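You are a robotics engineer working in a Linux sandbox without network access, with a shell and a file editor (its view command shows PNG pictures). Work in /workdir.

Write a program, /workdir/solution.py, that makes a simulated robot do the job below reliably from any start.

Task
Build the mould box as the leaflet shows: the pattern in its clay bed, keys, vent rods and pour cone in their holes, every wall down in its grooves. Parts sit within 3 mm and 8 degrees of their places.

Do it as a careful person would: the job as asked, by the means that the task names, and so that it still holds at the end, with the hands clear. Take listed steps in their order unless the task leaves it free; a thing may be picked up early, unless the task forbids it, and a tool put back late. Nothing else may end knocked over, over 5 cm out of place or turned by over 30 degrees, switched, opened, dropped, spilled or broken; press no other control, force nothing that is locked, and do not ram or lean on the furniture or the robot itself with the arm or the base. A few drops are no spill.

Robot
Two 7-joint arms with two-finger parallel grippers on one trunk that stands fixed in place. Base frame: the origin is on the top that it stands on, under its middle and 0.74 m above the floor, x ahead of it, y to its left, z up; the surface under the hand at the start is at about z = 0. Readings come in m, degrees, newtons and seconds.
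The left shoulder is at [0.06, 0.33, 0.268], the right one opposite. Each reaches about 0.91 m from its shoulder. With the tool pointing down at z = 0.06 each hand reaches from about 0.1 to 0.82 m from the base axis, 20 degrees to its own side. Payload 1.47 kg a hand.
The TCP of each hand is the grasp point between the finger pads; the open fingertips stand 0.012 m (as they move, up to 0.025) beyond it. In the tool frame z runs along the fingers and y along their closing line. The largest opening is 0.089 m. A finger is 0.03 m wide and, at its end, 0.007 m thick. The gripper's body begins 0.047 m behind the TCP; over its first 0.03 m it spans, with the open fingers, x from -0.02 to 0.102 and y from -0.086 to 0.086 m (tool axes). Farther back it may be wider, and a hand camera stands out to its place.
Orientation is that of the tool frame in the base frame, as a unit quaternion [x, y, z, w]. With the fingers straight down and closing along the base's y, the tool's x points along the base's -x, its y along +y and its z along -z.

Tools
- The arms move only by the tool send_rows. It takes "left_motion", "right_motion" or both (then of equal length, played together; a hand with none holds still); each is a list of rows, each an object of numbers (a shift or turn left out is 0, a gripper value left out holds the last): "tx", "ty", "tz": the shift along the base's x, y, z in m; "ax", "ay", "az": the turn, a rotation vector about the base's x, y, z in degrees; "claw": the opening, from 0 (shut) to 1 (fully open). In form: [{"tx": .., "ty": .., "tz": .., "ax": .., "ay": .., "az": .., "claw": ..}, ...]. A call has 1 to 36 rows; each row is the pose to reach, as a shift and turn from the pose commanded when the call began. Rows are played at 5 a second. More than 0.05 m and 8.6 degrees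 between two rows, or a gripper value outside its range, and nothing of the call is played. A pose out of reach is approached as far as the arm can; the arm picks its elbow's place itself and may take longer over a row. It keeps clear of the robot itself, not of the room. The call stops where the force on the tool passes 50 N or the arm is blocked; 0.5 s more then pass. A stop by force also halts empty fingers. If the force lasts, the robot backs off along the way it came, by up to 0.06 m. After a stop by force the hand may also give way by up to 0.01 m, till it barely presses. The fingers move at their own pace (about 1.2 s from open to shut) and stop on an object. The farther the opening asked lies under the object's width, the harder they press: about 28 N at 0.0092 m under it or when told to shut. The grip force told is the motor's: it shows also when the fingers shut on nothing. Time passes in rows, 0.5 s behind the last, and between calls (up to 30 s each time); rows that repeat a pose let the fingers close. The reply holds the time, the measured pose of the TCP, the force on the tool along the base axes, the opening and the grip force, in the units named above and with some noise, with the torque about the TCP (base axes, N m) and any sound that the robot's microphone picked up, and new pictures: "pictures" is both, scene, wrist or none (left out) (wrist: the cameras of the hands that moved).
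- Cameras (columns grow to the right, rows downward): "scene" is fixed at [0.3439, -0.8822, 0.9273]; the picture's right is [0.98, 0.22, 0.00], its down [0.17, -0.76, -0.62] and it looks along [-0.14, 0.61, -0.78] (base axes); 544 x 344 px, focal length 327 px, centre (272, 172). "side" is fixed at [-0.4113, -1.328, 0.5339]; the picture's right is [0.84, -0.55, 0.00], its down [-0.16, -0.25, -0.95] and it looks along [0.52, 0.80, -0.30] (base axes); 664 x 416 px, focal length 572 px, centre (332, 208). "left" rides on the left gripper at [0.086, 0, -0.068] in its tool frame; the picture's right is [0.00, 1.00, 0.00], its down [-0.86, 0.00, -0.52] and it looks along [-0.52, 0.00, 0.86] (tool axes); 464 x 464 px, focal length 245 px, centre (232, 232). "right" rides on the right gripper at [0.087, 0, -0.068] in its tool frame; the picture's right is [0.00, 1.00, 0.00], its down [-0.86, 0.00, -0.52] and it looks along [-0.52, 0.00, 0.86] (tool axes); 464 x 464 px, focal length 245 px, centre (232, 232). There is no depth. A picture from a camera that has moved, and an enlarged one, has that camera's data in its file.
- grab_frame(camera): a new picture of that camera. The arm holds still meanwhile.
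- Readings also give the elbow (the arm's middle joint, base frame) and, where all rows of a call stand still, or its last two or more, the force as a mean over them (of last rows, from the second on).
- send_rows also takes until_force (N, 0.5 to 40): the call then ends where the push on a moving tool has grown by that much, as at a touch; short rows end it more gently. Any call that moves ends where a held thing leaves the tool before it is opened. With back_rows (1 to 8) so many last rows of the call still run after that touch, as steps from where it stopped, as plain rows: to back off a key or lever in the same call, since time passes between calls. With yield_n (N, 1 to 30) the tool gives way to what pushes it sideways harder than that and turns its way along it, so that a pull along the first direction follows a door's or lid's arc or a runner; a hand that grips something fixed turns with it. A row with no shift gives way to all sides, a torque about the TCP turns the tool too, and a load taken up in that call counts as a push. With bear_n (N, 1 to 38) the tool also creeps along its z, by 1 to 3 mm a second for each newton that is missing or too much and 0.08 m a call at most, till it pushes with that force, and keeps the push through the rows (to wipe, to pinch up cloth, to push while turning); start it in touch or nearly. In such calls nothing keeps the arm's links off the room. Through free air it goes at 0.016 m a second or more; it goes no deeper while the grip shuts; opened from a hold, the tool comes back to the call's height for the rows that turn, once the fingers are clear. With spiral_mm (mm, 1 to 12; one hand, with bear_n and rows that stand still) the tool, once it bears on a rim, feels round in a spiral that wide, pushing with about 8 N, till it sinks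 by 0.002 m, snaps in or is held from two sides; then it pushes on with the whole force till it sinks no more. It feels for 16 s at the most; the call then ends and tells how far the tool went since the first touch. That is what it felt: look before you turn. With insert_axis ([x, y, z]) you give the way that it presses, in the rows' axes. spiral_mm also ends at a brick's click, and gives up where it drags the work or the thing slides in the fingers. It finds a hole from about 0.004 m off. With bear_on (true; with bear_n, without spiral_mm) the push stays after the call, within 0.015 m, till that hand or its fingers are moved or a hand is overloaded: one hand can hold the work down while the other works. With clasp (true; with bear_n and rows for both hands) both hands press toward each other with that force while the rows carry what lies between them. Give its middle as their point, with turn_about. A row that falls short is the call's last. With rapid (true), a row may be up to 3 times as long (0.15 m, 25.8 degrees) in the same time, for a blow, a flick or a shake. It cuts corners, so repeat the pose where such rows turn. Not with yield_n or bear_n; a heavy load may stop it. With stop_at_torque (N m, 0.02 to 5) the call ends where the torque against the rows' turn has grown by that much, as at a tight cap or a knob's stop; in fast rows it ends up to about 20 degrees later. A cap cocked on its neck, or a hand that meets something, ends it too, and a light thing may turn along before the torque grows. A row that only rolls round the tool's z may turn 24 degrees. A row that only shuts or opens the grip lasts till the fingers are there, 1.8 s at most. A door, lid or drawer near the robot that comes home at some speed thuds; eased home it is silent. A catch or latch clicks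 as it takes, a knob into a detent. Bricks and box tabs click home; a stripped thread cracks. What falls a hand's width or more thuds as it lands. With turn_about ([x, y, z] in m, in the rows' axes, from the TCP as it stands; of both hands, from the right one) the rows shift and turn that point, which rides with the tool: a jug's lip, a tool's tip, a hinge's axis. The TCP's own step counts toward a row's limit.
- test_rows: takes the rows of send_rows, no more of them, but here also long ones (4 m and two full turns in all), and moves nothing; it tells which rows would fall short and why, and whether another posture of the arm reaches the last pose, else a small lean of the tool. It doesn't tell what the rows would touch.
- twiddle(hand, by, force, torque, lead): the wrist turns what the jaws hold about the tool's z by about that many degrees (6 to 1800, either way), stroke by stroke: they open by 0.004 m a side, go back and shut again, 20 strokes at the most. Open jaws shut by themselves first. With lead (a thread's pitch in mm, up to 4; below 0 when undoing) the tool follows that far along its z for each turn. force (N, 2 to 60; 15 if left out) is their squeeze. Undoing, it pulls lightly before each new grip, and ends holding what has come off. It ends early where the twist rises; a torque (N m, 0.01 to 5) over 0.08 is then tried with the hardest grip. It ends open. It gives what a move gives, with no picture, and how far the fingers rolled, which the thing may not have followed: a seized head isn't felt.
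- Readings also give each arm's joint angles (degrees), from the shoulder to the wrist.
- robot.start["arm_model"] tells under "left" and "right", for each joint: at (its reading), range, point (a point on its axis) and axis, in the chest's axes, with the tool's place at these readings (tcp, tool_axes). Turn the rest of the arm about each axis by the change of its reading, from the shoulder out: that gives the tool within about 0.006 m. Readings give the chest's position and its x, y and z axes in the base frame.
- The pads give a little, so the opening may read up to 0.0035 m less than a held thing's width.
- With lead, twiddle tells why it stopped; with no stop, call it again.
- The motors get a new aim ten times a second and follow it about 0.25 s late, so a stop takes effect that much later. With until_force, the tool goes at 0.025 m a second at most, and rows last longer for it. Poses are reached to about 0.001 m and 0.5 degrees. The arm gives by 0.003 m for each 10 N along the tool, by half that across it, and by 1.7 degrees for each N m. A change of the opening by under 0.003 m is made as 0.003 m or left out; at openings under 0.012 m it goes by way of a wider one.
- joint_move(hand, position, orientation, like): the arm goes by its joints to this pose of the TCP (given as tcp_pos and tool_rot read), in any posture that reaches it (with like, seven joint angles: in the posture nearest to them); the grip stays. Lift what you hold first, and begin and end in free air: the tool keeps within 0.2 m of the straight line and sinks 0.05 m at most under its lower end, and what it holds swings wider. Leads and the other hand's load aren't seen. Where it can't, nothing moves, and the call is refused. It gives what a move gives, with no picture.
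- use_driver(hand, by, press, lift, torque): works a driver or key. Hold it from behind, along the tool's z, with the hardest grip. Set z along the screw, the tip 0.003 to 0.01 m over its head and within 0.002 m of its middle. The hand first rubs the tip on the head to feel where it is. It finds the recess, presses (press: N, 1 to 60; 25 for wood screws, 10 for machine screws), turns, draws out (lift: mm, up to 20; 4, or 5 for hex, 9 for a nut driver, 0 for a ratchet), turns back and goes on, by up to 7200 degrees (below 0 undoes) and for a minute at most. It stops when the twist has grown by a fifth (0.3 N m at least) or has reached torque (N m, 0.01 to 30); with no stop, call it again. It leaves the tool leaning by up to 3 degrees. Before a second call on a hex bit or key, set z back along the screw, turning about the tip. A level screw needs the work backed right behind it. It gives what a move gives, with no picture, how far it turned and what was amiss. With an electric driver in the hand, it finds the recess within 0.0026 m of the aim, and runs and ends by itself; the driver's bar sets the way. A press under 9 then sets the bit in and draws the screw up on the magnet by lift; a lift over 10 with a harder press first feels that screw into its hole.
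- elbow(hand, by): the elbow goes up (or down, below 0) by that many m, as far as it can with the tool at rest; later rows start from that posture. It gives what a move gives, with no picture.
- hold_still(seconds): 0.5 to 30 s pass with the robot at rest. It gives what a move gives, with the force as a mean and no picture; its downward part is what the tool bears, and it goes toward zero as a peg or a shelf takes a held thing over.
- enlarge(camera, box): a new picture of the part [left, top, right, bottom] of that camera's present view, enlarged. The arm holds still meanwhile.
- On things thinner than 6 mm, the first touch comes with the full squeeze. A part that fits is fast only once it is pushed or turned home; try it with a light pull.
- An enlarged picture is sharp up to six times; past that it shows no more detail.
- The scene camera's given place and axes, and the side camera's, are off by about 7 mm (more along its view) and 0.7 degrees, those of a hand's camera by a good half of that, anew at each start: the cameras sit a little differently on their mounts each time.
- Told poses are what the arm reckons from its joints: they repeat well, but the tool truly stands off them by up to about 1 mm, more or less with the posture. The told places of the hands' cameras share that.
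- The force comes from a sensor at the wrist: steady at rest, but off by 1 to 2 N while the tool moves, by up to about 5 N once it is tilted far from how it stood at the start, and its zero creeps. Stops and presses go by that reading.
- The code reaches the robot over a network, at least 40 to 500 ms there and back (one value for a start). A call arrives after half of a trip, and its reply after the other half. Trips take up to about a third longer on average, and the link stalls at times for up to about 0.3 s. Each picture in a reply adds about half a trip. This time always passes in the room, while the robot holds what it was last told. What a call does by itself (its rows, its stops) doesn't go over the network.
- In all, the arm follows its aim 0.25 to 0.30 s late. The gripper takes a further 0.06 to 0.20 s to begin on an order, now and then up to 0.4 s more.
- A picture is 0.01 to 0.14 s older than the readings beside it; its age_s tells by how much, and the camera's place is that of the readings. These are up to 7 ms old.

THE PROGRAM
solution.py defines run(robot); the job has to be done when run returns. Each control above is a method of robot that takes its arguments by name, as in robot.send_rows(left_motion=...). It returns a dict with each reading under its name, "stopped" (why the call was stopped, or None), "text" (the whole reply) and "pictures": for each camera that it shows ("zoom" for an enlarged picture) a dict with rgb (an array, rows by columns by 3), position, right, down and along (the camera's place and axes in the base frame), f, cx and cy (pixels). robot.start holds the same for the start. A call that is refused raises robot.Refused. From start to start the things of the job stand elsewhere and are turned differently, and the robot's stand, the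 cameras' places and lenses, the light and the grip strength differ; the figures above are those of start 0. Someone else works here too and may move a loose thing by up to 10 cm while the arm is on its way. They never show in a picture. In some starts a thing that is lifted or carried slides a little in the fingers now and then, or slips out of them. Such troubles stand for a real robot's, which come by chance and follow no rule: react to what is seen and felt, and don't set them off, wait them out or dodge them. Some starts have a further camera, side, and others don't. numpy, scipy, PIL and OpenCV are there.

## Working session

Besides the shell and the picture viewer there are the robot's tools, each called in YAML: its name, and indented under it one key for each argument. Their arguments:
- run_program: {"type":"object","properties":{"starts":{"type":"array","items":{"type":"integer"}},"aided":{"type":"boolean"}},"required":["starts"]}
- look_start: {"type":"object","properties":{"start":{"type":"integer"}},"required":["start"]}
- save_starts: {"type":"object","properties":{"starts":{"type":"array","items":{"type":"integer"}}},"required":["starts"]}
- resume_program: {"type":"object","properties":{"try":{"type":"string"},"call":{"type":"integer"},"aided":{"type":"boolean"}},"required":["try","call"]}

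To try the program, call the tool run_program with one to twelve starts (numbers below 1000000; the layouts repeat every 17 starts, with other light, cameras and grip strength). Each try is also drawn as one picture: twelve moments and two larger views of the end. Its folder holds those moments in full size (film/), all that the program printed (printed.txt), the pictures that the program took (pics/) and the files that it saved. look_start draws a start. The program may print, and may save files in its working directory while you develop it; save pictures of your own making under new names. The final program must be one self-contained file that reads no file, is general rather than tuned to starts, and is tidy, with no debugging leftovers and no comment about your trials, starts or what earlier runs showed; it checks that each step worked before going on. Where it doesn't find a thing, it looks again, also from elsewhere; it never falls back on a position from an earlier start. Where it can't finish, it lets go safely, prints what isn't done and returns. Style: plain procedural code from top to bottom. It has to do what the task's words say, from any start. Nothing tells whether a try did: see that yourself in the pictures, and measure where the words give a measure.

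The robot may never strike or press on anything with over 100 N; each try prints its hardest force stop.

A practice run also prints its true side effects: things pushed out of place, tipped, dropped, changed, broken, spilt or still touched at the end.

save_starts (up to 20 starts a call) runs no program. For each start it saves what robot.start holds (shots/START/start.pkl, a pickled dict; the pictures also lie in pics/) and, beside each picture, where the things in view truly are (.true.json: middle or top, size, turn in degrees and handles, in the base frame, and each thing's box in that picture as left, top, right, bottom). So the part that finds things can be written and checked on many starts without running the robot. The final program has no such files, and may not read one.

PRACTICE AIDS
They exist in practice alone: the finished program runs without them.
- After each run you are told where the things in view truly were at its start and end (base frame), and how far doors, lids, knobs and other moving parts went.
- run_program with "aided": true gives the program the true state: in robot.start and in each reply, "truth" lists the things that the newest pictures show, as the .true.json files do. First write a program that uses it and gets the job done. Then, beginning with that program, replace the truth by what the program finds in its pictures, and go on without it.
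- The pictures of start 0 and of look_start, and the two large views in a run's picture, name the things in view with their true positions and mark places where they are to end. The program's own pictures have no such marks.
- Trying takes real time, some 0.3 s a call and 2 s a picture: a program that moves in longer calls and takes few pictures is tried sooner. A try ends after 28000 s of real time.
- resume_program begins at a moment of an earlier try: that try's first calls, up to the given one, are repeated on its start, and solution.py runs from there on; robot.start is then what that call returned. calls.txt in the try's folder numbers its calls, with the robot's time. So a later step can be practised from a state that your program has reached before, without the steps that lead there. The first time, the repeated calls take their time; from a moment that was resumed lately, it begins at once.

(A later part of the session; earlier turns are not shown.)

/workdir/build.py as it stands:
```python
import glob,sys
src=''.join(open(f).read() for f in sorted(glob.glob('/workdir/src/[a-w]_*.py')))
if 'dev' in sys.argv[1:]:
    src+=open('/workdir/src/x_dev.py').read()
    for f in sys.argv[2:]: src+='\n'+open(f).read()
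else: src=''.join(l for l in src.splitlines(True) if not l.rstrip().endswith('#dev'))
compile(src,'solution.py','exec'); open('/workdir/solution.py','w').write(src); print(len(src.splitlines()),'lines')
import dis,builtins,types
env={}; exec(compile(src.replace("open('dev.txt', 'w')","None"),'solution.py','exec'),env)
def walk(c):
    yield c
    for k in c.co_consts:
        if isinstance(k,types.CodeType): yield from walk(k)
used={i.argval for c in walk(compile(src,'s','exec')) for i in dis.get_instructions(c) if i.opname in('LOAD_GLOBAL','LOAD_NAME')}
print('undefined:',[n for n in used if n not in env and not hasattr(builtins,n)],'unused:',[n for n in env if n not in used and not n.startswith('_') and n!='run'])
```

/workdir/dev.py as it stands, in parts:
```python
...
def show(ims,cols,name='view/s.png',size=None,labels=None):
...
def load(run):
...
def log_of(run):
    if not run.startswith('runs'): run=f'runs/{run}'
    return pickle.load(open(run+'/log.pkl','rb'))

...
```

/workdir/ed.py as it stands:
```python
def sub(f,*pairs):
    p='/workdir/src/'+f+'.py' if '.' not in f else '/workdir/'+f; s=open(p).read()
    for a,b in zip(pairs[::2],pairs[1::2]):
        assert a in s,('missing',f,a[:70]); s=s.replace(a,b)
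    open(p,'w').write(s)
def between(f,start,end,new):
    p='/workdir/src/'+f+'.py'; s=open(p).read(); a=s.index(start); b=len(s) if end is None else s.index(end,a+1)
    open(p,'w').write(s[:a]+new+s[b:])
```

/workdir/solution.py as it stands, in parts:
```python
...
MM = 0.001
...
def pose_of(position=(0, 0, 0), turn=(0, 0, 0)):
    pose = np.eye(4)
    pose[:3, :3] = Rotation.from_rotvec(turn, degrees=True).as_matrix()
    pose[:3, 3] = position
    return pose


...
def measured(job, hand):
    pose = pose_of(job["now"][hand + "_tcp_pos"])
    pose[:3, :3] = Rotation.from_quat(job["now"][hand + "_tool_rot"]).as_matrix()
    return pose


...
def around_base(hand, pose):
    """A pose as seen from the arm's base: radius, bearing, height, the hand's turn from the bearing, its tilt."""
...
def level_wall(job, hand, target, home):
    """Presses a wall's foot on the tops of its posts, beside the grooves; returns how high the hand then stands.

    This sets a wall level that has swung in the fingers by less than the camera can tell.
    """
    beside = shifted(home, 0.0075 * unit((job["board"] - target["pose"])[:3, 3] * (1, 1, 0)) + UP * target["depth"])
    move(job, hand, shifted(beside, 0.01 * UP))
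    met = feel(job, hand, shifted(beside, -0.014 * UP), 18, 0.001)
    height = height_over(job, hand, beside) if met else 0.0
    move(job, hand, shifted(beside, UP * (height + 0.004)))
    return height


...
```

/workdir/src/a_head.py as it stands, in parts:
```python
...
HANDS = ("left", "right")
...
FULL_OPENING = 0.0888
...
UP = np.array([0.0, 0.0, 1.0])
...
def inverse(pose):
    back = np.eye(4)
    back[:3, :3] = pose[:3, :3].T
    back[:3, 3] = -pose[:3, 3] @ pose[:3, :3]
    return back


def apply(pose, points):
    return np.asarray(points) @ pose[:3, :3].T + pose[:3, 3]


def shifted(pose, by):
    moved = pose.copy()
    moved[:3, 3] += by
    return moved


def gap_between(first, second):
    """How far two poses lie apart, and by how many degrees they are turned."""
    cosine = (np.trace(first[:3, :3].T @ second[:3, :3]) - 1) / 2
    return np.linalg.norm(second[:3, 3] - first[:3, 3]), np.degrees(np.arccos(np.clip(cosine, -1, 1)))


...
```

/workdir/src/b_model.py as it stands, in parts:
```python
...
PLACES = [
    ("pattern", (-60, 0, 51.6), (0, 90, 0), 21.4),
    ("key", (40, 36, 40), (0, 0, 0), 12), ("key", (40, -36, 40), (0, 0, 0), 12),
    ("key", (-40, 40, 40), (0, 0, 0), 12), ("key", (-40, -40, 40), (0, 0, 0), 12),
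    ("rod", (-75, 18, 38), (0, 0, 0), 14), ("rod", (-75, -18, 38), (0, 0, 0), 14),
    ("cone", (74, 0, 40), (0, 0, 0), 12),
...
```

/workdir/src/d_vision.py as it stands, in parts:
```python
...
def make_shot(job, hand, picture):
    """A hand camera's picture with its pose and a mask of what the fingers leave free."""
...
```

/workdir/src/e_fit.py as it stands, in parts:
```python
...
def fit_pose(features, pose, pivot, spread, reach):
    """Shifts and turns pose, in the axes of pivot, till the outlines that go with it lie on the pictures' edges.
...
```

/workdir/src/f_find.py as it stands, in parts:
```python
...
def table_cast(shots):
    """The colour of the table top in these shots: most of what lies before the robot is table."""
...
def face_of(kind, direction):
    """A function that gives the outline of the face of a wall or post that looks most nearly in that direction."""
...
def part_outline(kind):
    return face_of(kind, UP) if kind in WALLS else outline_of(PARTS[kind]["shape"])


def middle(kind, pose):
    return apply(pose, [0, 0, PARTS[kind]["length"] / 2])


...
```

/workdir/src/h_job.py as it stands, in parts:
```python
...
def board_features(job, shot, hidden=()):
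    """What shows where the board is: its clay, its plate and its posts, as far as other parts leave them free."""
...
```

run_program:
  starts: [200,201,202,203,204,205,206,207,208,209]

```text
start 200: the program ran to its end; ended at 1499 s after 867 calls; force stops 0; side effects: none; picture: runs/028_start200/film.png
truly, at the start (base frame, m): moulding board middle [0.244, -0.148, 0.026], turned -89.0 degrees; small bottle pattern middle [0.382, -0.43, 0.028], turned -164.0 degrees; mould key middle [0.106, -0.194, 0.015], turned 120.0 degrees; mould key middle [0.371, -0.167, 0.015], turned -8.0 degrees; mould key middle [0.412, -0.281, 0.015], turned 64.0 degrees; mould key middle [0.138, -0.5, 0.015], turned -23.0 degrees; vent rod middle [0.255, -0.338, 0.036], turned -92.0 degrees; vent rod middle [0.254, -0.383, 0.036], turned -92.0 degrees; corner post middle [0.411, 0.018, 0.044], turned 170.0 degrees; corner post middle [0.018, 0.088, 0.044], turned 127.0 degrees; corner post middle [0.307, 0.244, 0.044], turned 53.0 degrees; corner post middle [0.523, 0.259, 0.044], turned -131.0 degrees; short box wall middle [0.209, 0.109, 0.042], turned -94.0 degrees; short box wall middle [0.247, 0.106, 0.042], turned -94.0 degrees; long box wall middle [0.285, 0.103, 0.042], turned -94.0 degrees; long box wall middle [0.323, 0.1, 0.042], turned -94.0 degrees
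truly, at the end (base frame, m): moulding board middle [0.244, -0.148, 0.026], turned -89.0 degrees; small bottle pattern middle [0.244, -0.147, 0.051], turned 2.0 degrees; mould key middle [0.209, -0.189, 0.055], turned 91.0 degrees; mould key middle [0.281, -0.187, 0.055], turned -7.0 degrees; mould key middle [0.283, -0.107, 0.055], turned 20.0 degrees; mould key middle [0.203, -0.109, 0.055], turned -115.0 degrees; vent rod middle [0.261, -0.072, 0.068], turned -46.0 degrees; vent rod middle [0.224, -0.074, 0.068], turned -45.0 degrees; pour cone middle [0.245, -0.222, 0.069], turned -95.0 degrees; corner post middle [0.308, -0.246, 0.054], turned 92.0 degrees; corner post middle [0.304, -0.046, 0.054], turned -179.0 degrees; corner post middle [0.179, -0.05, 0.054], turned -89.0 degrees; corner post middle [0.185, -0.25, 0.054], turned 0.0 degrees; short box wall middle [0.246, -0.248, 0.06], turned -178.0 degrees; short box wall middle [0.242, -0.048, 0.06], turned 2.0 degrees; long box wall middle [0.306, -0.146, 0.06], turned -89.0 degrees
key: the key is not where it was; looking again
The mould box is built.

start 201: the program ran to its end; ended at 860 s after 538 calls; force stops 0; side effects: none; picture: runs/028_start201/film.png
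truly, at the start (base frame, m): moulding board middle [0.235, -0.018, 0.026], turned -92.0 degrees; small bottle pattern middle [0.416, -0.347, 0.028], turned 162.0 degrees; mould key middle [0.312, -0.434, 0.015], turned -104.0 degrees; mould key middle [0.317, -0.378, 0.015], turned -145.0 degrees; mould key middle [0.425, -0.047, 0.015], turned 176.0 degrees; mould key middle [0.464, -0.451, 0.015], turned 31.0 degrees; vent rod middle [0.259, -0.234, 0.036], turned -93.0 degrees; vent rod middle [0.257, -0.279, 0.036], turned -93.0 degrees; pour cone middle [0.495, -0.221, 0.029], turned -76.0 degrees; corner post middle [0.45, 0.241, 0.044], turned 15.0 degrees; corner post middle [0.498, 0.351, 0.044], turned 22.0 degrees; corner post middle [0.402, 0.071, 0.044], turned -135.0 degrees; corner post middle [0.491, 0.138, 0.044], turned -97.0 degrees; short box wall middle [0.19, 0.247, 0.042], turned -87.0 degrees; short box wall middle [0.228, 0.249, 0.042], turned -87.0 degrees; long box wall middle [0.266, 0.251, 0.042], turned -87.0 degrees
truly, at the end (base frame, m): moulding board middle [0.235, -0.018, 0.026], turned -92.0 degrees; small bottle pattern middle [0.235, -0.016, 0.051], turned -3.0 degrees; mould key middle [0.276, 0.021, 0.055], turned -91.0 degrees; mould key middle [0.198, -0.057, 0.055], turned -132.0 degrees; mould key middle [0.27, -0.059, 0.055], turned 128.0 degrees; mould key middle [0.197, 0.023, 0.055], turned 61.0 degrees; vent rod middle [0.255, 0.057, 0.068], turned 25.0 degrees; vent rod middle [0.219, 0.058, 0.068], turned -80.0 degrees; pour cone middle [0.233, -0.092, 0.069], turned -33.0 degrees; corner post middle [0.176, 0.084, 0.054], turned -92.0 degrees; corner post middle [0.169, -0.116, 0.054], turned -2.0 degrees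; corner post middle [0.294, -0.12, 0.054], turned 88.0 degrees; corner post middle [0.3, 0.08, 0.054], turned 178.0 degrees; short box wall middle [0.231, -0.118, 0.06], turned -2.0 degrees; short box wall middle [0.238, 0.082, 0.06], turned -2.0 degrees; long box wall middle [0.297, -0.021, 0.06], turned -92.0 degrees
The mould box is built.

start 202: the program ran to its end; ended at 1223 s after 836 calls; force stops 0; side effects: none; picture: runs/028_start202/film.png
truly, at the start (base frame, m): moulding board middle [0.326, -0.037, 0.026], turned 99.0 degrees; small bottle pattern middle [0.447, -0.283, 0.028], turned -173.0 degrees; mould key middle [0.136, -0.262, 0.015], turned 11.0 degrees; mould key middle [0.481, -0.039, 0.015], turned 2.0 degrees; mould key middle [0.518, -0.088, 0.015], turned -80.0 degrees; mould key middle [0.513, -0.33, 0.015], turned 48.0 degrees; vent rod middle [0.372, -0.275, 0.036], turned -96.0 degrees; vent rod middle [0.367, -0.32, 0.036], turned -96.0 degrees; pour cone middle [0.195, -0.231, 0.029], turned -60.0 degrees; corner post middle [0.468, 0.03, 0.044], turned -33.0 degrees; corner post middle [0.484, 0.245, 0.044], turned -115.0 degrees; corner post middle [0.272, 0.166, 0.044], turned -165.0 degrees; corner post middle [0.426, 0.138, 0.044], turned 1.0 degrees; short box wall middle [0.273, 0.271, 0.042], turned -95.0 degrees; short box wall middle [0.311, 0.268, 0.042], turned -95.0 degrees; long box wall middle [0.349, 0.264, 0.042], turned -95.0 degrees
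truly, at the end (base frame, m): moulding board middle [0.326, -0.037, 0.026], turned 99.0 degrees; small bottle pattern middle [0.326, -0.038, 0.051], turned 9.0 degrees; mould key middle [0.293, -0.082, 0.055], turned 129.0 degrees; mould key middle [0.356, 0.008, 0.055], turned -49.0 degrees; mould key middle [0.285, -0.003, 0.055], turned -115.0 degrees; mould key middle [0.372, -0.069, 0.055], turned 57.0 degrees; vent rod middle [0.355, -0.108, 0.068], turned -69.0 degrees; vent rod middle [0.32, -0.113, 0.068], turned -118.0 degrees; pour cone middle [0.314, 0.037, 0.069], turned -36.0 degrees; corner post middle [0.28, -0.145, 0.054], turned 9.0 degrees; corner post middle [0.249, 0.053, 0.054], turned -81.0 degrees; corner post middle [0.372, 0.072, 0.054], turned -172.0 degrees; corner post middle [0.403, -0.126, 0.054], turned 99.0 degrees; short box wall middle [0.311, 0.063, 0.06], turned 9.0 degrees; short box wall middle [0.342, -0.135, 0.06], turned 9.0 degrees; long box wall middle [0.387, -0.027, 0.06], turned -81.0 degrees
pattern: the right arm was stopped in row 4 (right hand): the held thing left the tool; the commanded pose is now the measured one; looking again
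The mould box is built.

start 203: the program ran to its end; ended at 1359 s after 763 calls; force stops 0; side effects: none; picture: runs/028_start203/film.png
truly, at the start (base frame, m): moulding board middle [0.37, -0.011, 0.026], turned -10.0 degrees; small bottle pattern middle [0.406, -0.304, 0.028], turned 167.0 degrees; mould key middle [0.415, -0.158, 0.015], turned -98.0 degrees; mould key middle [0.507, -0.186, 0.015], turned 44.0 degrees; mould key middle [0.155, -0.036, 0.015], turned -167.0 degrees; mould key middle [0.368, -0.178, 0.015], turned -52.0 degrees; pour cone middle [0.216, -0.21, 0.029], turned -27.0 degrees; corner post middle [0.159, -0.082, 0.044], turned -119.0 degrees; corner post middle [0.522, 0.382, 0.044], turned 13.0 degrees; corner post middle [0.5, 0.3, 0.044], turned 9.0 degrees; corner post middle [0.48, 0.152, 0.044], turned -130.0 degrees; short box wall middle [0.252, 0.264, 0.042], turned -101.0 degrees; short box wall middle [0.289, 0.257, 0.042], turned -101.0 degrees; long box wall middle [0.326, 0.25, 0.042], turned -101.0 degrees; long box wall middle [0.364, 0.243, 0.042], turned -101.0 degrees; pattern cradle middle [0.405, -0.306, 0.015], turned -19.0 degrees
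truly, at the end (base frame, m): moulding board middle [0.37, -0.011, 0.026], turned -10.0 degrees; small bottle pattern middle [0.368, -0.011, 0.051], turned 80.0 degrees; mould key middle [0.415, 0.018, 0.055], turned -45.0 degrees; mould key middle [0.337, 0.035, 0.055], turned 65.0 degrees; mould key middle [0.324, -0.044, 0.055], turned -178.0 degrees; mould key middle [0.403, -0.053, 0.055], turned -1.0 degrees; vent rod middle [0.293, -0.016, 0.068], turned 10.0 degrees; vent rod middle [0.298, 0.019, 0.068], turned -28.0 degrees; pour cone middle [0.442, -0.024, 0.069], turned -36.0 degrees; corner post middle [0.458, -0.089, 0.054], turned 80.0 degrees; corner post middle [0.261, -0.056, 0.054], turned -9.0 degrees; corner post middle [0.281, 0.066, 0.054], turned -99.0 degrees; corner post middle [0.479, 0.034, 0.054], turned 170.0 degrees; short box wall middle [0.468, -0.028, 0.06], turned -100.0 degrees; short box wall middle [0.271, 0.005, 0.06], turned -100.0 degrees; long box wall middle [0.36, -0.072, 0.06], turned -10.0 degrees
short wall: the left arm was stopped in row 5 (left hand): the held thing left the tool; the commanded pose is now the measured one; looking again
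short wall: the left arm was stopped in row 4 (left hand): the held thing left the tool; the commanded pose is now the measured one; looking again
The mould box is built.

start 204: the program ran to its end; ended at 878 s after 606 calls; force stops 0; side effects: none; picture: runs/028_start204/film.png
truly, at the start (base frame, m): moulding board middle [0.277, -0.216, 0.026], turned -41.0 degrees; small bottle pattern middle [0.39, -0.444, 0.028], turned -174.0 degrees; mould key middle [0.452, -0.451, 0.015], turned -174.0 degrees; mould key middle [0.395, -0.601, 0.015], turned -19.0 degrees; mould key middle [0.02, -0.433, 0.015], turned -48.0 degrees; mould key middle [0.168, -0.527, 0.015], turned 87.0 degrees; vent rod middle [0.296, -0.41, 0.036], turned -90.0 degrees; vent rod middle [0.296, -0.455, 0.036], turned -90.0 degrees; pour cone middle [0.132, -0.439, 0.029], turned 47.0 degrees; corner post middle [0.37, 0.265, 0.044], turned 113.0 degrees; corner post middle [0.397, 0.171, 0.044], turned -152.0 degrees; corner post middle [0.461, 0.138, 0.044], turned 91.0 degrees; corner post middle [0.387, 0.077, 0.044], turned 9.0 degrees; short box wall middle [0.113, 0.085, 0.042], turned -113.0 degrees; short box wall middle [0.148, 0.07, 0.042], turned -113.0 degrees; long box wall middle [0.183, 0.055, 0.042], turned -113.0 degrees
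truly, at the end (base frame, m): moulding board middle [0.277, -0.216, 0.026], turned -41.0 degrees; small bottle pattern middle [0.276, -0.215, 0.051], turned 49.0 degrees; mould key middle [0.331, -0.214, 0.055], turned -169.0 degrees; mould key middle [0.272, -0.16, 0.055], turned 76.0 degrees; mould key middle [0.221, -0.221, 0.055], turned 107.0 degrees; mould key middle [0.284, -0.269, 0.055], turned -164.0 degrees; vent rod middle [0.231, -0.154, 0.068], turned -56.0 degrees; vent rod middle [0.208, -0.181, 0.068], turned 20.0 degrees; pour cone middle [0.333, -0.264, 0.069], turned 126.0 degrees; corner post middle [0.161, -0.198, 0.054], turned -40.0 degrees; corner post middle [0.241, -0.104, 0.054], turned -131.0 degrees; corner post middle [0.394, -0.234, 0.054], turned 139.0 degrees; corner post middle [0.312, -0.328, 0.054], turned 49.0 degrees; short box wall middle [0.354, -0.28, 0.06], turned -131.0 degrees; short box wall middle [0.202, -0.151, 0.06], turned -130.0 degrees; long box wall middle [0.236, -0.264, 0.06], turned 139.0 degrees
The mould box is built.

start 205: the program ran to its end; ended at 1488 s after 1029 calls; force stops 0; side effects: none; picture: runs/028_start205/film.png
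truly, at the start (base frame, m): moulding board middle [0.357, -0.042, 0.026], turned -88.0 degrees; small bottle pattern middle [0.395, -0.326, 0.028], turned 165.0 degrees; mould key middle [0.313, -0.393, 0.007], turned -111.0 degrees; mould key middle [0.427, -0.472, 0.015], turned -70.0 degrees; mould key middle [0.379, -0.204, 0.015], turned -146.0 degrees; mould key middle [0.149, -0.136, 0.015], turned 155.0 degrees; vent rod middle [0.292, -0.295, 0.036], turned -103.0 degrees; vent rod middle [0.281, -0.339, 0.036], turned -103.0 degrees; pour cone middle [0.346, -0.443, 0.029], turned -175.0 degrees; corner post middle [0.514, 0.248, 0.044], turned 0.0 degrees; corner post middle [0.225, 0.008, 0.044], turned 93.0 degrees; corner post middle [0.354, 0.397, 0.044], turned -159.0 degrees; corner post middle [0.57, 0.332, 0.044], turned 93.0 degrees; short box wall middle [0.186, 0.232, 0.042], turned -68.0 degrees; short box wall middle [0.222, 0.246, 0.042], turned -68.0 degrees; long box wall middle [0.257, 0.261, 0.042], turned -68.0 degrees
truly, at the end (base frame, m): moulding board middle [0.357, -0.042, 0.026], turned -88.0 degrees; small bottle pattern middle [0.356, -0.041, 0.051], turned 1.0 degrees; mould key middle [0.395, -0.002, 0.055], turned -137.0 degrees; mould key middle [0.315, -0.004, 0.055], turned -54.0 degrees; mould key middle [0.394, -0.081, 0.055], turned 171.0 degrees; mould key middle [0.322, -0.083, 0.055], turned 107.0 degrees; vent rod middle [0.372, 0.033, 0.068], turned -146.0 degrees; vent rod middle [0.336, 0.032, 0.068], turned -71.0 degrees; pour cone middle [0.359, -0.116, 0.069], turned -130.0 degrees; corner post middle [0.416, 0.059, 0.054], turned -178.0 degrees; corner post middle [0.298, -0.145, 0.054], turned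 2.0 degrees; corner post middle [0.292, 0.055, 0.054], turned -88.0 degrees; corner post middle [0.422, -0.141, 0.054], turned 92.0 degrees; short box wall middle [0.36, -0.142, 0.06], turned 2.0 degrees; short box wall middle [0.354, 0.057, 0.06], turned 2.0 degrees; long box wall middle [0.419, -0.042, 0.06], turned -88.0 degrees
key: the fingers missed the key; looking again
post: the left arm was stopped (left hand): the held thing left the tool; the commanded pose is now the measured one; looking again
long wall: the left arm was stopped in row 5 (left hand): the held thing left the tool; the commanded pose is now the measured one; looking again
The mould box is built.

start 206: the program ran to its end; ended at 1210 s after 866 calls; force stops 0; side effects: none; picture: runs/028_start206/film.png
truly, at the start (base frame, m): moulding board middle [0.228, -0.142, 0.026], turned -3.0 degrees; small bottle pattern middle [0.341, -0.458, 0.028], turned -166.0 degrees; mould key middle [0.297, -0.586, 0.015], turned -93.0 degrees; mould key middle [0.257, -0.31, 0.015], turned 176.0 degrees; mould key middle [0.43, -0.187, 0.015], turned -180.0 degrees; mould key middle [0.346, -0.318, 0.015], turned 71.0 degrees; vent rod middle [0.212, -0.387, 0.036], turned -78.0 degrees; vent rod middle [0.222, -0.431, 0.036], turned -78.0 degrees; pour cone middle [0.038, -0.436, 0.029], turned -87.0 degrees; corner post middle [0.087, 0.056, 0.044], turned -134.0 degrees; corner post middle [0.397, -0.134, 0.044], turned -98.0 degrees; corner post middle [0.407, 0.017, 0.044], turned -50.0 degrees; corner post middle [0.42, 0.244, 0.044], turned 5.0 degrees; short box wall middle [0.203, 0.142, 0.042], turned -111.0 degrees; short box wall middle [0.239, 0.128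, 0.042], turned -111.0 degrees; long box wall middle [0.274, 0.115, 0.042], turned -111.0 degrees
truly, at the end (base frame, m): moulding board middle [0.228, -0.142, 0.026], turned -3.0 degrees; small bottle pattern middle [0.227, -0.142, 0.051], turned 89.0 degrees; mould key middle [0.186, -0.179, 0.055], turned 80.0 degrees; mould key middle [0.266, -0.18, 0.055], turned -143.0 degrees; mould key middle [0.27, -0.108, 0.055], turned -33.0 degrees; mould key middle [0.191, -0.099, 0.055], turned 158.0 degrees; vent rod middle [0.152, -0.155, 0.068], turned -36.0 degrees; vent rod middle [0.154, -0.119, 0.068], turned -66.0 degrees; pour cone middle [0.302, -0.146, 0.069], turned 59.0 degrees; corner post middle [0.132, -0.073, 0.054], turned -93.0 degrees; corner post middle [0.332, -0.086, 0.054], turned 177.0 degrees; corner post middle [0.324, -0.21, 0.054], turned 87.0 degrees; corner post middle [0.124, -0.197, 0.054], turned -3.0 degrees; short box wall middle [0.128, -0.135, 0.06], turned -94.0 degrees; short box wall middle [0.328, -0.148, 0.06], turned -93.0 degrees; long box wall middle [0.224, -0.204, 0.06], turned 176.0 degrees
key: the fingers missed the key; looking again
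check: a cone does not sit right; looking again
The mould box is built.

start 207: the program ran to its end; ended at 1060 s after 586 calls; force stops 0; side effects: none; picture: runs/028_start207/film.png
truly, at the start (base frame, m): moulding board middle [0.337, -0.175, 0.026], turned -88.0 degrees; small bottle pattern middle [0.433, -0.383, 0.028], turned -171.0 degrees; mould key middle [0.203, -0.293, 0.015], turned 95.0 degrees; mould key middle [0.484, -0.154, 0.015], turned -25.0 degrees; mould key middle [0.133, -0.4, 0.015], turned -53.0 degrees; mould key middle [0.431, -0.523, 0.015], turned -83.0 degrees; vent rod middle [0.346, -0.36, 0.036], turned -90.0 degrees; vent rod middle [0.346, -0.405, 0.036], turned -90.0 degrees; pour cone middle [0.512, -0.361, 0.029], turned 115.0 degrees; corner post middle [0.513, -0.104, 0.044], turned -58.0 degrees; corner post middle [0.127, -0.122, 0.044], turned 88.0 degrees; corner post middle [0.462, 0.227, 0.044], turned 175.0 degrees; corner post middle [0.52, -0.026, 0.044], turned 102.0 degrees; short box wall middle [0.205, 0.114, 0.042], turned -115.0 degrees; short box wall middle [0.24, 0.098, 0.042], turned -115.0 degrees; long box wall middle [0.274, 0.082, 0.042], turned -115.0 degrees
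truly, at the end (base frame, m): moulding board middle [0.337, -0.175, 0.026], turned -88.0 degrees; small bottle pattern middle [0.337, -0.174, 0.051], turned -178.0 degrees; mould key middle [0.302, -0.217, 0.055], turned 142.0 degrees; mould key middle [0.374, -0.215, 0.055], turned -113.0 degrees; mould key middle [0.376, -0.134, 0.055], turned -96.0 degrees; mould key middle [0.296, -0.137, 0.055], turned -52.0 degrees; vent rod middle [0.316, -0.101, 0.068], turned -58.0 degrees; vent rod middle [0.353, -0.1, 0.068], turned -103.0 degrees; pour cone middle [0.339, -0.25, 0.069], turned 162.0 degrees; corner post middle [0.272, -0.077, 0.054], turned -88.0 degrees; corner post middle [0.278, -0.278, 0.054], turned 1.0 degrees; corner post middle [0.396, -0.073, 0.054], turned -178.0 degrees; corner post middle [0.402, -0.274, 0.054], turned 92.0 degrees; short box wall middle [0.34, -0.276, 0.06], turned -178.0 degrees; short box wall middle [0.334, -0.075, 0.06], turned 2.0 degrees; long box wall middle [0.398, -0.174, 0.06], turned -88.0 degrees
The mould box is built.

start 208: the program ran to its end; ended at 1554 s after 1036 calls; force stops 0; side effects: none; picture: runs/028_start208/film.png
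truly, at the start (base frame, m): moulding board middle [0.343, -0.118, 0.026], turned -105.0 degrees; small bottle pattern middle [0.479, -0.357, 0.028], turned 163.0 degrees; mould key middle [0.416, -0.462, 0.015], turned 35.0 degrees; mould key middle [0.5, -0.136, 0.015], turned 154.0 degrees; mould key middle [0.383, -0.421, 0.015], turned -37.0 degrees; mould key middle [0.184, -0.224, 0.015], turned 149.0 degrees; vent rod middle [0.346, -0.31, 0.036], turned -90.0 degrees; vent rod middle [0.346, -0.355, 0.036], turned -90.0 degrees; pour cone middle [0.27, -0.523, 0.029], turned -159.0 degrees; corner post middle [0.609, 0.276, 0.044], turned 16.0 degrees; corner post middle [0.424, 0.311, 0.044], turned -91.0 degrees; corner post middle [0.317, 0.094, 0.044], turned -174.0 degrees; corner post middle [0.488, 0.292, 0.044], turned -176.0 degrees; short box wall middle [0.276, 0.228, 0.042], turned -92.0 degrees; short box wall middle [0.314, 0.227, 0.042], turned -92.0 degrees; long box wall middle [0.352, 0.225, 0.042], turned -92.0 degrees
truly, at the end (base frame, m): moulding board middle [0.343, -0.118, 0.026], turned -105.0 degrees; small bottle pattern middle [0.343, -0.117, 0.051], turned 166.0 degrees; mould key middle [0.315, -0.069, 0.055], turned 36.0 degrees; mould key middle [0.368, -0.166, 0.055], turned 109.0 degrees; mould key middle [0.393, -0.09, 0.055], turned -52.0 degrees; mould key middle [0.298, -0.147, 0.055], turned 55.0 degrees; vent rod middle [0.345, -0.04, 0.068], turned -75.0 degrees; vent rod middle [0.38, -0.05, 0.068], turned -134.0 degrees; pour cone middle [0.324, -0.189, 0.069], turned -83.0 degrees; corner post middle [0.377, -0.23, 0.054], turned 75.0 degrees; corner post middle [0.257, -0.198, 0.054], turned -15.0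 degrees; corner post middle [0.429, -0.037, 0.054], turned 165.0 degrees; corner post middle [0.309, -0.005, 0.054], turned -105.0 degrees; short box wall middle [0.317, -0.214, 0.06], turned -15.0 degrees; short box wall middle [0.37, -0.021, 0.06], turned -15.0 degrees; long box wall middle [0.403, -0.134, 0.06], turned -105.0 degrees
key: the fingers missed the key; looking again
post: the left arm was stopped (left hand): the held thing left the tool; the commanded pose is now the measured one; looking again
short wall: the left arm fell short; looking again
The mould box is built.

start 209: the program ran to its end; ended at 979 s after 563 calls; force stops 0; side effects: none; picture: runs/028_start209/film.png
truly, at the start (base frame, m): moulding board middle [0.334, 0.12, 0.026], turned 75.0 degrees; small bottle pattern middle [0.314, -0.17, 0.028], turned -156.0 degrees; mould key middle [0.488, -0.009, 0.015], turned -4.0 degrees; mould key middle [0.118, 0.032, 0.015], turned -136.0 degrees; mould key middle [0.385, -0.07, 0.015], turned -122.0 degrees; mould key middle [0.463, -0.071, 0.015], turned 50.0 degrees; vent rod middle [0.212, -0.123, 0.036], turned -126.0 degrees; vent rod middle [0.185, -0.159, 0.036], turned -126.0 degrees; pour cone middle [0.187, -0.314, 0.029], turned 88.0 degrees; corner post middle [0.589, 0.357, 0.044], turned -37.0 degrees; corner post middle [0.4, 0.395, 0.044], turned 21.0 degrees; corner post middle [0.471, 0.446, 0.044], turned 170.0 degrees; corner post middle [0.412, 0.328, 0.044], turned -95.0 degrees; short box wall middle [0.229, 0.381, 0.042], turned -73.0 degrees; short box wall middle [0.265, 0.392, 0.042], turned -73.0 degrees; long box wall middle [0.302, 0.404, 0.042], turned -73.0 degrees
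truly, at the end (base frame, m): moulding board middle [0.334, 0.12, 0.026], turned 75.0 degrees; small bottle pattern middle [0.333, 0.119, 0.051], turned -14.0 degrees; mould key middle [0.309, 0.167, 0.055], turned 41.0 degrees; mould key middle [0.285, 0.092, 0.055], turned -76.0 degrees; mould key middle [0.379, 0.149, 0.055], turned -92.0 degrees; mould key middle [0.362, 0.071, 0.055], turned 80.0 degrees; vent rod middle [0.331, 0.043, 0.068], turned -176.0 degrees; vent rod middle [0.297, 0.052, 0.068], turned -53.0 degrees; pour cone middle [0.352, 0.191, 0.069], turned 73.0 degrees; corner post middle [0.419, 0.2, 0.054], turned 165.0 degrees; corner post middle [0.367, 0.007, 0.054], turned 75.0 degrees; corner post middle [0.248, 0.039, 0.054], turned -15.0 degrees; corner post middle [0.3, 0.232, 0.054], turned -105.0 degrees; short box wall middle [0.307, 0.023, 0.06], turned -15.0 degrees; short box wall middle [0.359, 0.216, 0.06], turned -15.0 degrees; long box wall middle [0.274, 0.135, 0.06], turned -105.0 degrees
The mould box is built.
```

```bash
cd /workdir; ls runs/028_start200 runs/028_start200/film; ls runs/028_start200/pics | tail -8; python3 -c "
from PIL import Image
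import glob
for f in ['runs/028_start200/film.png']+sorted(glob.glob('runs/028_start200/film/*'))[-3:]:
    if f.endswith('png'): print(f,Image.open(f).size)"
```

```text
runs/028_start200:
calls.txt
film
film.png
pics
printed.txt
solution.py

runs/028_start200/film:
00_0s.png
01_47s.png
02_84s.png
03_134s.png
04_239s.png
05_367s.png
06_505s.png
07_702s.png
08_867s.png
09_1071s.png
10_1252s.png
11_1499s.png
911_right.json
911_right.png
917_right.json
917_right.png
922_right.json
922_right.png
927_right.json
927_right.png
runs/028_start200/film.png (1280, 1000)
runs/028_start200/film/09_1071s.png (640, 400)
runs/028_start200/film/10_1252s.png (640, 400)
runs/028_start200/film/11_1499s.png (640, 400)
```

```bash
cd /workdir && cat > chk.py <<'E'
import numpy as np,sys
# board x y yaw | pattern | 4 keys | 2 rods | cone | 4 posts | 2 short | 1 long   (mm, from the end truth)
P=[[(-1,0)],[(40,36),(40,-36),(-40,40),(-40,-40)],[(-75,18),(-75,-18)],[(74,0)],[(100,62),(100,-62),(-100,62),(-100,-62)],[(100,0),(-100,0)],[(0,62),(0,-62)]]
N=[1,4,2,1,4,2,1]
for line in open(sys.argv[1]):
    v=list(map(float,line.split())); s,bx,by,yaw=v[:4]; q=np.reshape(v[4:],(-1,2))-(bx,by); best=None
    for dy in np.arange(-.5,.51,.1):
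        a=np.radians(yaw+dy); loc=q@np.array([[np.cos(a),-np.sin(a)],[np.sin(a),np.cos(a)]]); e=[];i=0
        for pl,n in zip(P,N):
            d=np.linalg.norm(loc[i:i+n,None]-np.array(pl),axis=2); assert len(set(d.argmin(1)))==n; e+=list(d.min(1)); i+=n
        if best is None or np.square(e).sum()<np.square(best).sum(): best=e
    print(int(s),'largest offset %.1f mm'%max(best))
E
cat > e028.txt <<'E'
200 244 -148 -89 244 -147 209 -189 281 -187 283 -107 203 -109 261 -72 224 -74 245 -222 308 -246 304 -46 179 -50 185 -250 246 -248 242 -48 306 -146
201 235 -18 -92 235 -16 276 21 198 -57 270 -59 197 23 255 57 219 58 233 -92 176 84 169 -116 294 -120 300 80 231 -118 238 82 297 -21
202 326 -37 99 326 -38 293 -82 356 8 285 -3 372 -69 355 -108 320 -113 314 37 280 -145 249 53 372 72 403 -126 311 63 342 -135 387 -27
203 370 -11 -10 368 -11 415 18 337 35 324 -44 403 -53 293 -16 298 19 442 -24 458 -89 261 -56 281 66 479 34 468 -28 271 5 360 -72
204 277 -216 -41 276 -215 331 -214 272 -160 221 -221 284 -269 231 -154 208 -181 333 -264 161 -198 241 -104 394 -234 312 -328 354 -280 202 -151 236 -264
205 357 -42 -88 356 -41 395 -2 315 -4 394 -81 322 -83 372 33 336 32 359 -116 416 59 298 -145 292 55 422 -141 360 -142 354 57 419 -42
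206 228 -142 -3 227 -142 186 -179 266 -180 270 -108 191 -99 152 -155 154 -119 302 -146 132 -73 332 -86 324 -210 124 -197 128 -135 328 -148 224 -204
207 337 -175 -88 337 -174 302 -217 374 -215 376 -134 296 -137 316 -101 353 -100 339 -250 272 -77 278 -278 396 -73 402 -274 340 -276 334 -75 398 -174
208 343 -118 -105 343 -117 315 -69 368 -166 393 -90 298 -147 345 -40 380 -50 324 -189 377 -230 257 -198 429 -37 309 -5 317 -214 370 -21 403 -134
209 334 120 75 333 119 309 167 285 92 379 149 362 71 331 43 297 52 352 191 419 200 367 7 248 39 300 232 307 23 359 216 274 135
E
python3 chk.py e028.txt
```

```text
200 largest offset 1.0 mm
201 largest offset 1.1 mm
202 largest offset 1.4 mm
203 largest offset 1.3 mm
204 largest offset 1.3 mm
205 largest offset 1.8 mm
206 largest offset 1.0 mm
207 largest offset 1.3 mm
208 largest offset 1.1 mm
209 largest offset 1.2 mm
```

```bash
cd /workdir && md5sum solution.py final_v1.py && cat > t37.py <<'E'
from dev import *
import json,re
# last pictures of a try: both long walls measured against the true board (from e*.txt)
run,table=sys.argv[1:3]; ims=[];labels=[]
for line in open(table):
    s,bx,by,yaw=map(float,line.split()[:4]); d=f'runs/{run}_start{int(s)}/pics'
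    fs=sorted(glob.glob(d+'/*.png'),key=lambda f:int(re.findall(r'/(\d+)_',f)[-1]))[-3:]
    board=pose_of((bx*MM,by*MM,0),(0,0,yaw)); shots=[]
    for f in fs:
        j=json.load(open(f[:-4]+'.json'))
        if not ims and not shots: print(j)
        rgb=np.asarray(Image.open(f).convert('RGB')).astype(np.float32)
        shots.append(rgb)
    ims.append(shots[1]); labels.append(int(s))
show(ims,5,size=300,labels=labels)
E
python3 t37.py 028 e028.txt
```

```text
88916a5b747753a73de2586117da8dbb  solution.py
88916a5b747753a73de2586117da8dbb  final_v1.py
{'position': [0.1206, -0.0897, 0.2675], 'right': [0.4323, 0.9018, -0.0006], 'down': [0.7719, -0.3697, 0.5172], 'along': [0.4661, -0.224, -0.8558], 'f': 245.1, 'cx': 232.0, 'cy': 232.0, 'age_s': 0.018}
```

View /workdir/view/s.png

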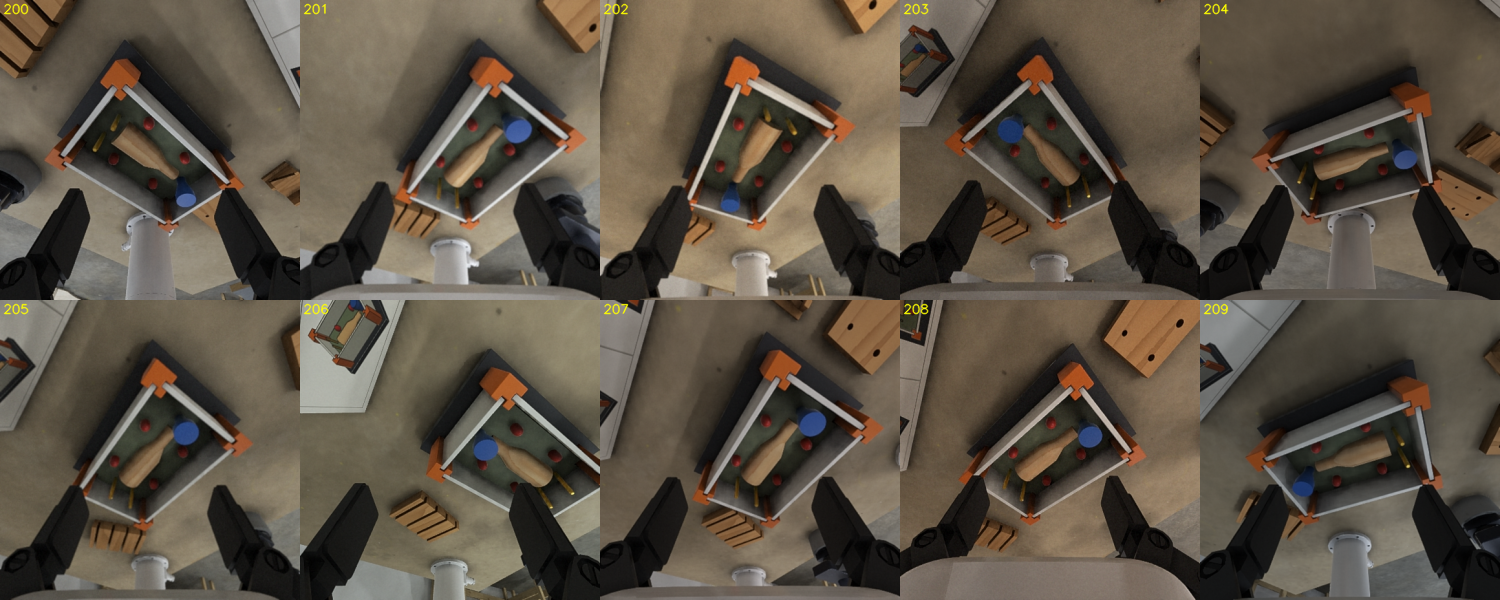

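```bash
cd /workdir && cat > t37.py <<'E'
from dev import *
import json,re
# last pictures of a try: camera fitted on board and posts, then the height of each wall's top against its seat
run,table=sys.argv[1:3]
for line in open(table):
    s,bx,by,yaw=map(float,line.split()[:4]); d=f'runs/{run}_start{int(s)}/pics'
    fs=sorted(glob.glob(d+'/*.png'),key=lambda f:int(re.findall(r'/(\d+)_',f)[-1]))[-3:]
    board=pose_of((bx*MM,by*MM,0),(0,0,yaw)); shots=[]
    places=[dict(kind=k,pose=pose_of(np.array(f)*MM,t),depth=dp*MM,filled=True) for k,f,t,dp in PLACES]
    job=dict(mount={h:np.eye(4) for h in HANDS},cast={h:np.zeros(2) for h in HANDS},now={h+'_gripper_width':FULL_OPENING for h in HANDS},things=[],places=places,board=board)
    cam=np.eye(4); cam[:3,:3]=Rotation.from_matrix(np.c_[[0,1,0],[-.86,0,-.52],[-.52,0,.86]]).as_matrix(); cam[:3,3]=(.0865,0,-.068)
    job['bracket']={h:inverse(cam) for h in HANDS}
    for f in fs:
        j=json.load(open(f[:-4]+'.json')); j['rgb']=np.asarray(Image.open(f).convert('RGB')); shots.append(make_shot(job,'left' if 'left' in f else 'right',j))
    job['cast'][shots[0]['hand']][:]=table_cast(shots)
    for shot in shots:
        for reach in (.008,.003):
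            F=board_features(job,shot)+[(shot,shot['free'],(lambda sh,po,p=p:(lambda o:(apply(p['pose'],o[0]),o[1]))(face_of('post',UP)(sh,po@p['pose']))),'orange') for p in places[8:12]]
            seen,q=fit_pose(F,board,board,[.005,.005,.005,.6,.6,.6],reach); shot['pose']=board@inverse(seen)@shot['pose']
    out=[]
    for p in places[12:]:
        seat=board@p['pose']; F=[(sh,sh['free'],part_outline(p['kind']),'white') for sh in shots]
        pose,q=max((fit_pose(F,shifted(seat,UP*z),pose_of(middle(p['kind'],seat)),[.0005,.0005,.004,0,1,0],.003) for z in (0,.004,.008)),key=lambda f:f[1])
        out.append('%+.1f mm %.1f deg (q %.2f)'%((middle(p['kind'],pose)-middle(p['kind'],seat))[2]/MM,gap_between(pose,seat)[1],q))
    print(int(s),'short',out[0],out[1],'| long',out[2],out[3])
E
python3 t37.py 028 e028.txt
```

```text
200 short +0.8 mm 0.3 deg (q 0.95) +0.7 mm 0.0 deg (q 0.97) | long +0.9 mm 0.7 deg (q 0.93) +0.9 mm 0.4 deg (q 0.87)
201 short +0.3 mm 0.4 deg (q 0.95) +0.8 mm 0.2 deg (q 0.97) | long +0.8 mm 0.1 deg (q 0.94) +1.1 mm 0.2 deg (q 0.89)
202 short +1.2 mm 0.7 deg (q 0.96) +0.2 mm 0.7 deg (q 0.95) | long +1.1 mm 0.2 deg (q 0.88) +0.7 mm 0.5 deg (q 0.96)
203 short +1.0 mm 0.6 deg (q 0.97) +1.7 mm 0.7 deg (q 0.89) | long +0.8 mm 0.0 deg (q 0.98) +1.0 mm 0.1 deg (q 0.88)
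204 short +0.8 mm 0.2 deg (q 0.90) +1.0 mm 0.2 deg (q 0.88) | long +0.6 mm 0.1 deg (q 0.98) +1.2 mm 0.4 deg (q 0.97)
205 short +1.5 mm 0.6 deg (q 0.95) +0.9 mm 0.1 deg (q 0.93) | long +0.9 mm 0.2 deg (q 0.97) +1.0 mm 0.3 deg (q 0.89)
206 short -0.3 mm 0.7 deg (q 0.95) -1.3 mm 0.3 deg (q 0.92) | long -0.9 mm 1.0 deg (q 0.99) -0.9 mm 0.9 deg (q 0.98)
207 short +0.3 mm 0.4 deg (q 0.95) +1.3 mm 0.0 deg (q 0.97) | long +0.5 mm 0.6 deg (q 0.96) +0.8 mm 0.4 deg (q 0.86)
208 short +0.4 mm 0.3 deg (q 0.96) +0.8 mm 0.0 deg (q 0.87) | long +0.5 mm 0.4 deg (q 0.93) +0.8 mm 0.2 deg (q 0.88)
209 short +1.1 mm 0.1 deg (q 0.94) +1.2 mm 0.4 deg (q 0.97) | long +0.7 mm 0.0 deg (q 0.94) +0.8 mm 0.6 deg (q 0.98)
```

```bash
cd /workdir && cp solution.py final_v1.py && python3 - <<'E'
from dev import *
L=log_of('027_start122')
for l in L:
    if 545<=l['n']<=562 and l['tag'] in('held','trouble','board'):
        job=dict(now=l['now']); print(l['n'],l['tag'],l['now']['left_tcp_pos'],around_base('left',measured(job,'left')).round(3),l['now']['left_joint angles'],l['now']['left_ft_force'],l['now']['left_moment'])
for l in L:
    if l['tag']=='plan' and l['n']==542: print(l['put']['tool'][:3,3], 'contact z',l['put']['tool'][2,3]+.0744)
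E
```

```text
557 held [0.3995, -0.1736, 0.2071] [  0.607 -56.014   0.207 -32.365  -0.244] [51.8, 28.2, 5.6, 82.4, -2.8, 69.7, -30.7] [-0.4, 0.2, -1.7] [-0.04, -0.06, 0.0]
557 board [0.3995, -0.1736, 0.2071] [  0.607 -56.014   0.207 -32.365  -0.244] [51.8, 28.2, 5.6, 82.4, -2.8, 69.7, -30.7] [-0.4, 0.2, -1.7] [-0.04, -0.06, 0.0]
560 trouble [0.3926, -0.1755, 0.172] [  0.605 -56.657   0.172 -31.561   0.648] [51.7, 28.4, 6.1, 88.1, -2.9, 63.0, -29.9] [-2.5, 2.9, 15.0] [0.19, 0.05, 0.05]
[ 0.39911376 -0.17375319  0.09767175] contact z 0.17207174773134656
```

```bash
cd /workdir && python3 - <<'E'
from ed import *
sub('h_job','shifted(beside, -0.014 * UP), 18, 0.001)','shifted(beside, -0.022 * UP), 18, 0.001)')
E
python3 build.py && diff solution.py final_v1.py; cp solution.py final_v2.py
```

```text
1962 lines
undefined: [] unused: []
1795c1795
<     met = feel(job, hand, shifted(beside, -0.022 * UP), 18, 0.001)
---
>     met = feel(job, hand, shifted(beside, -0.014 * UP), 18, 0.001)
```

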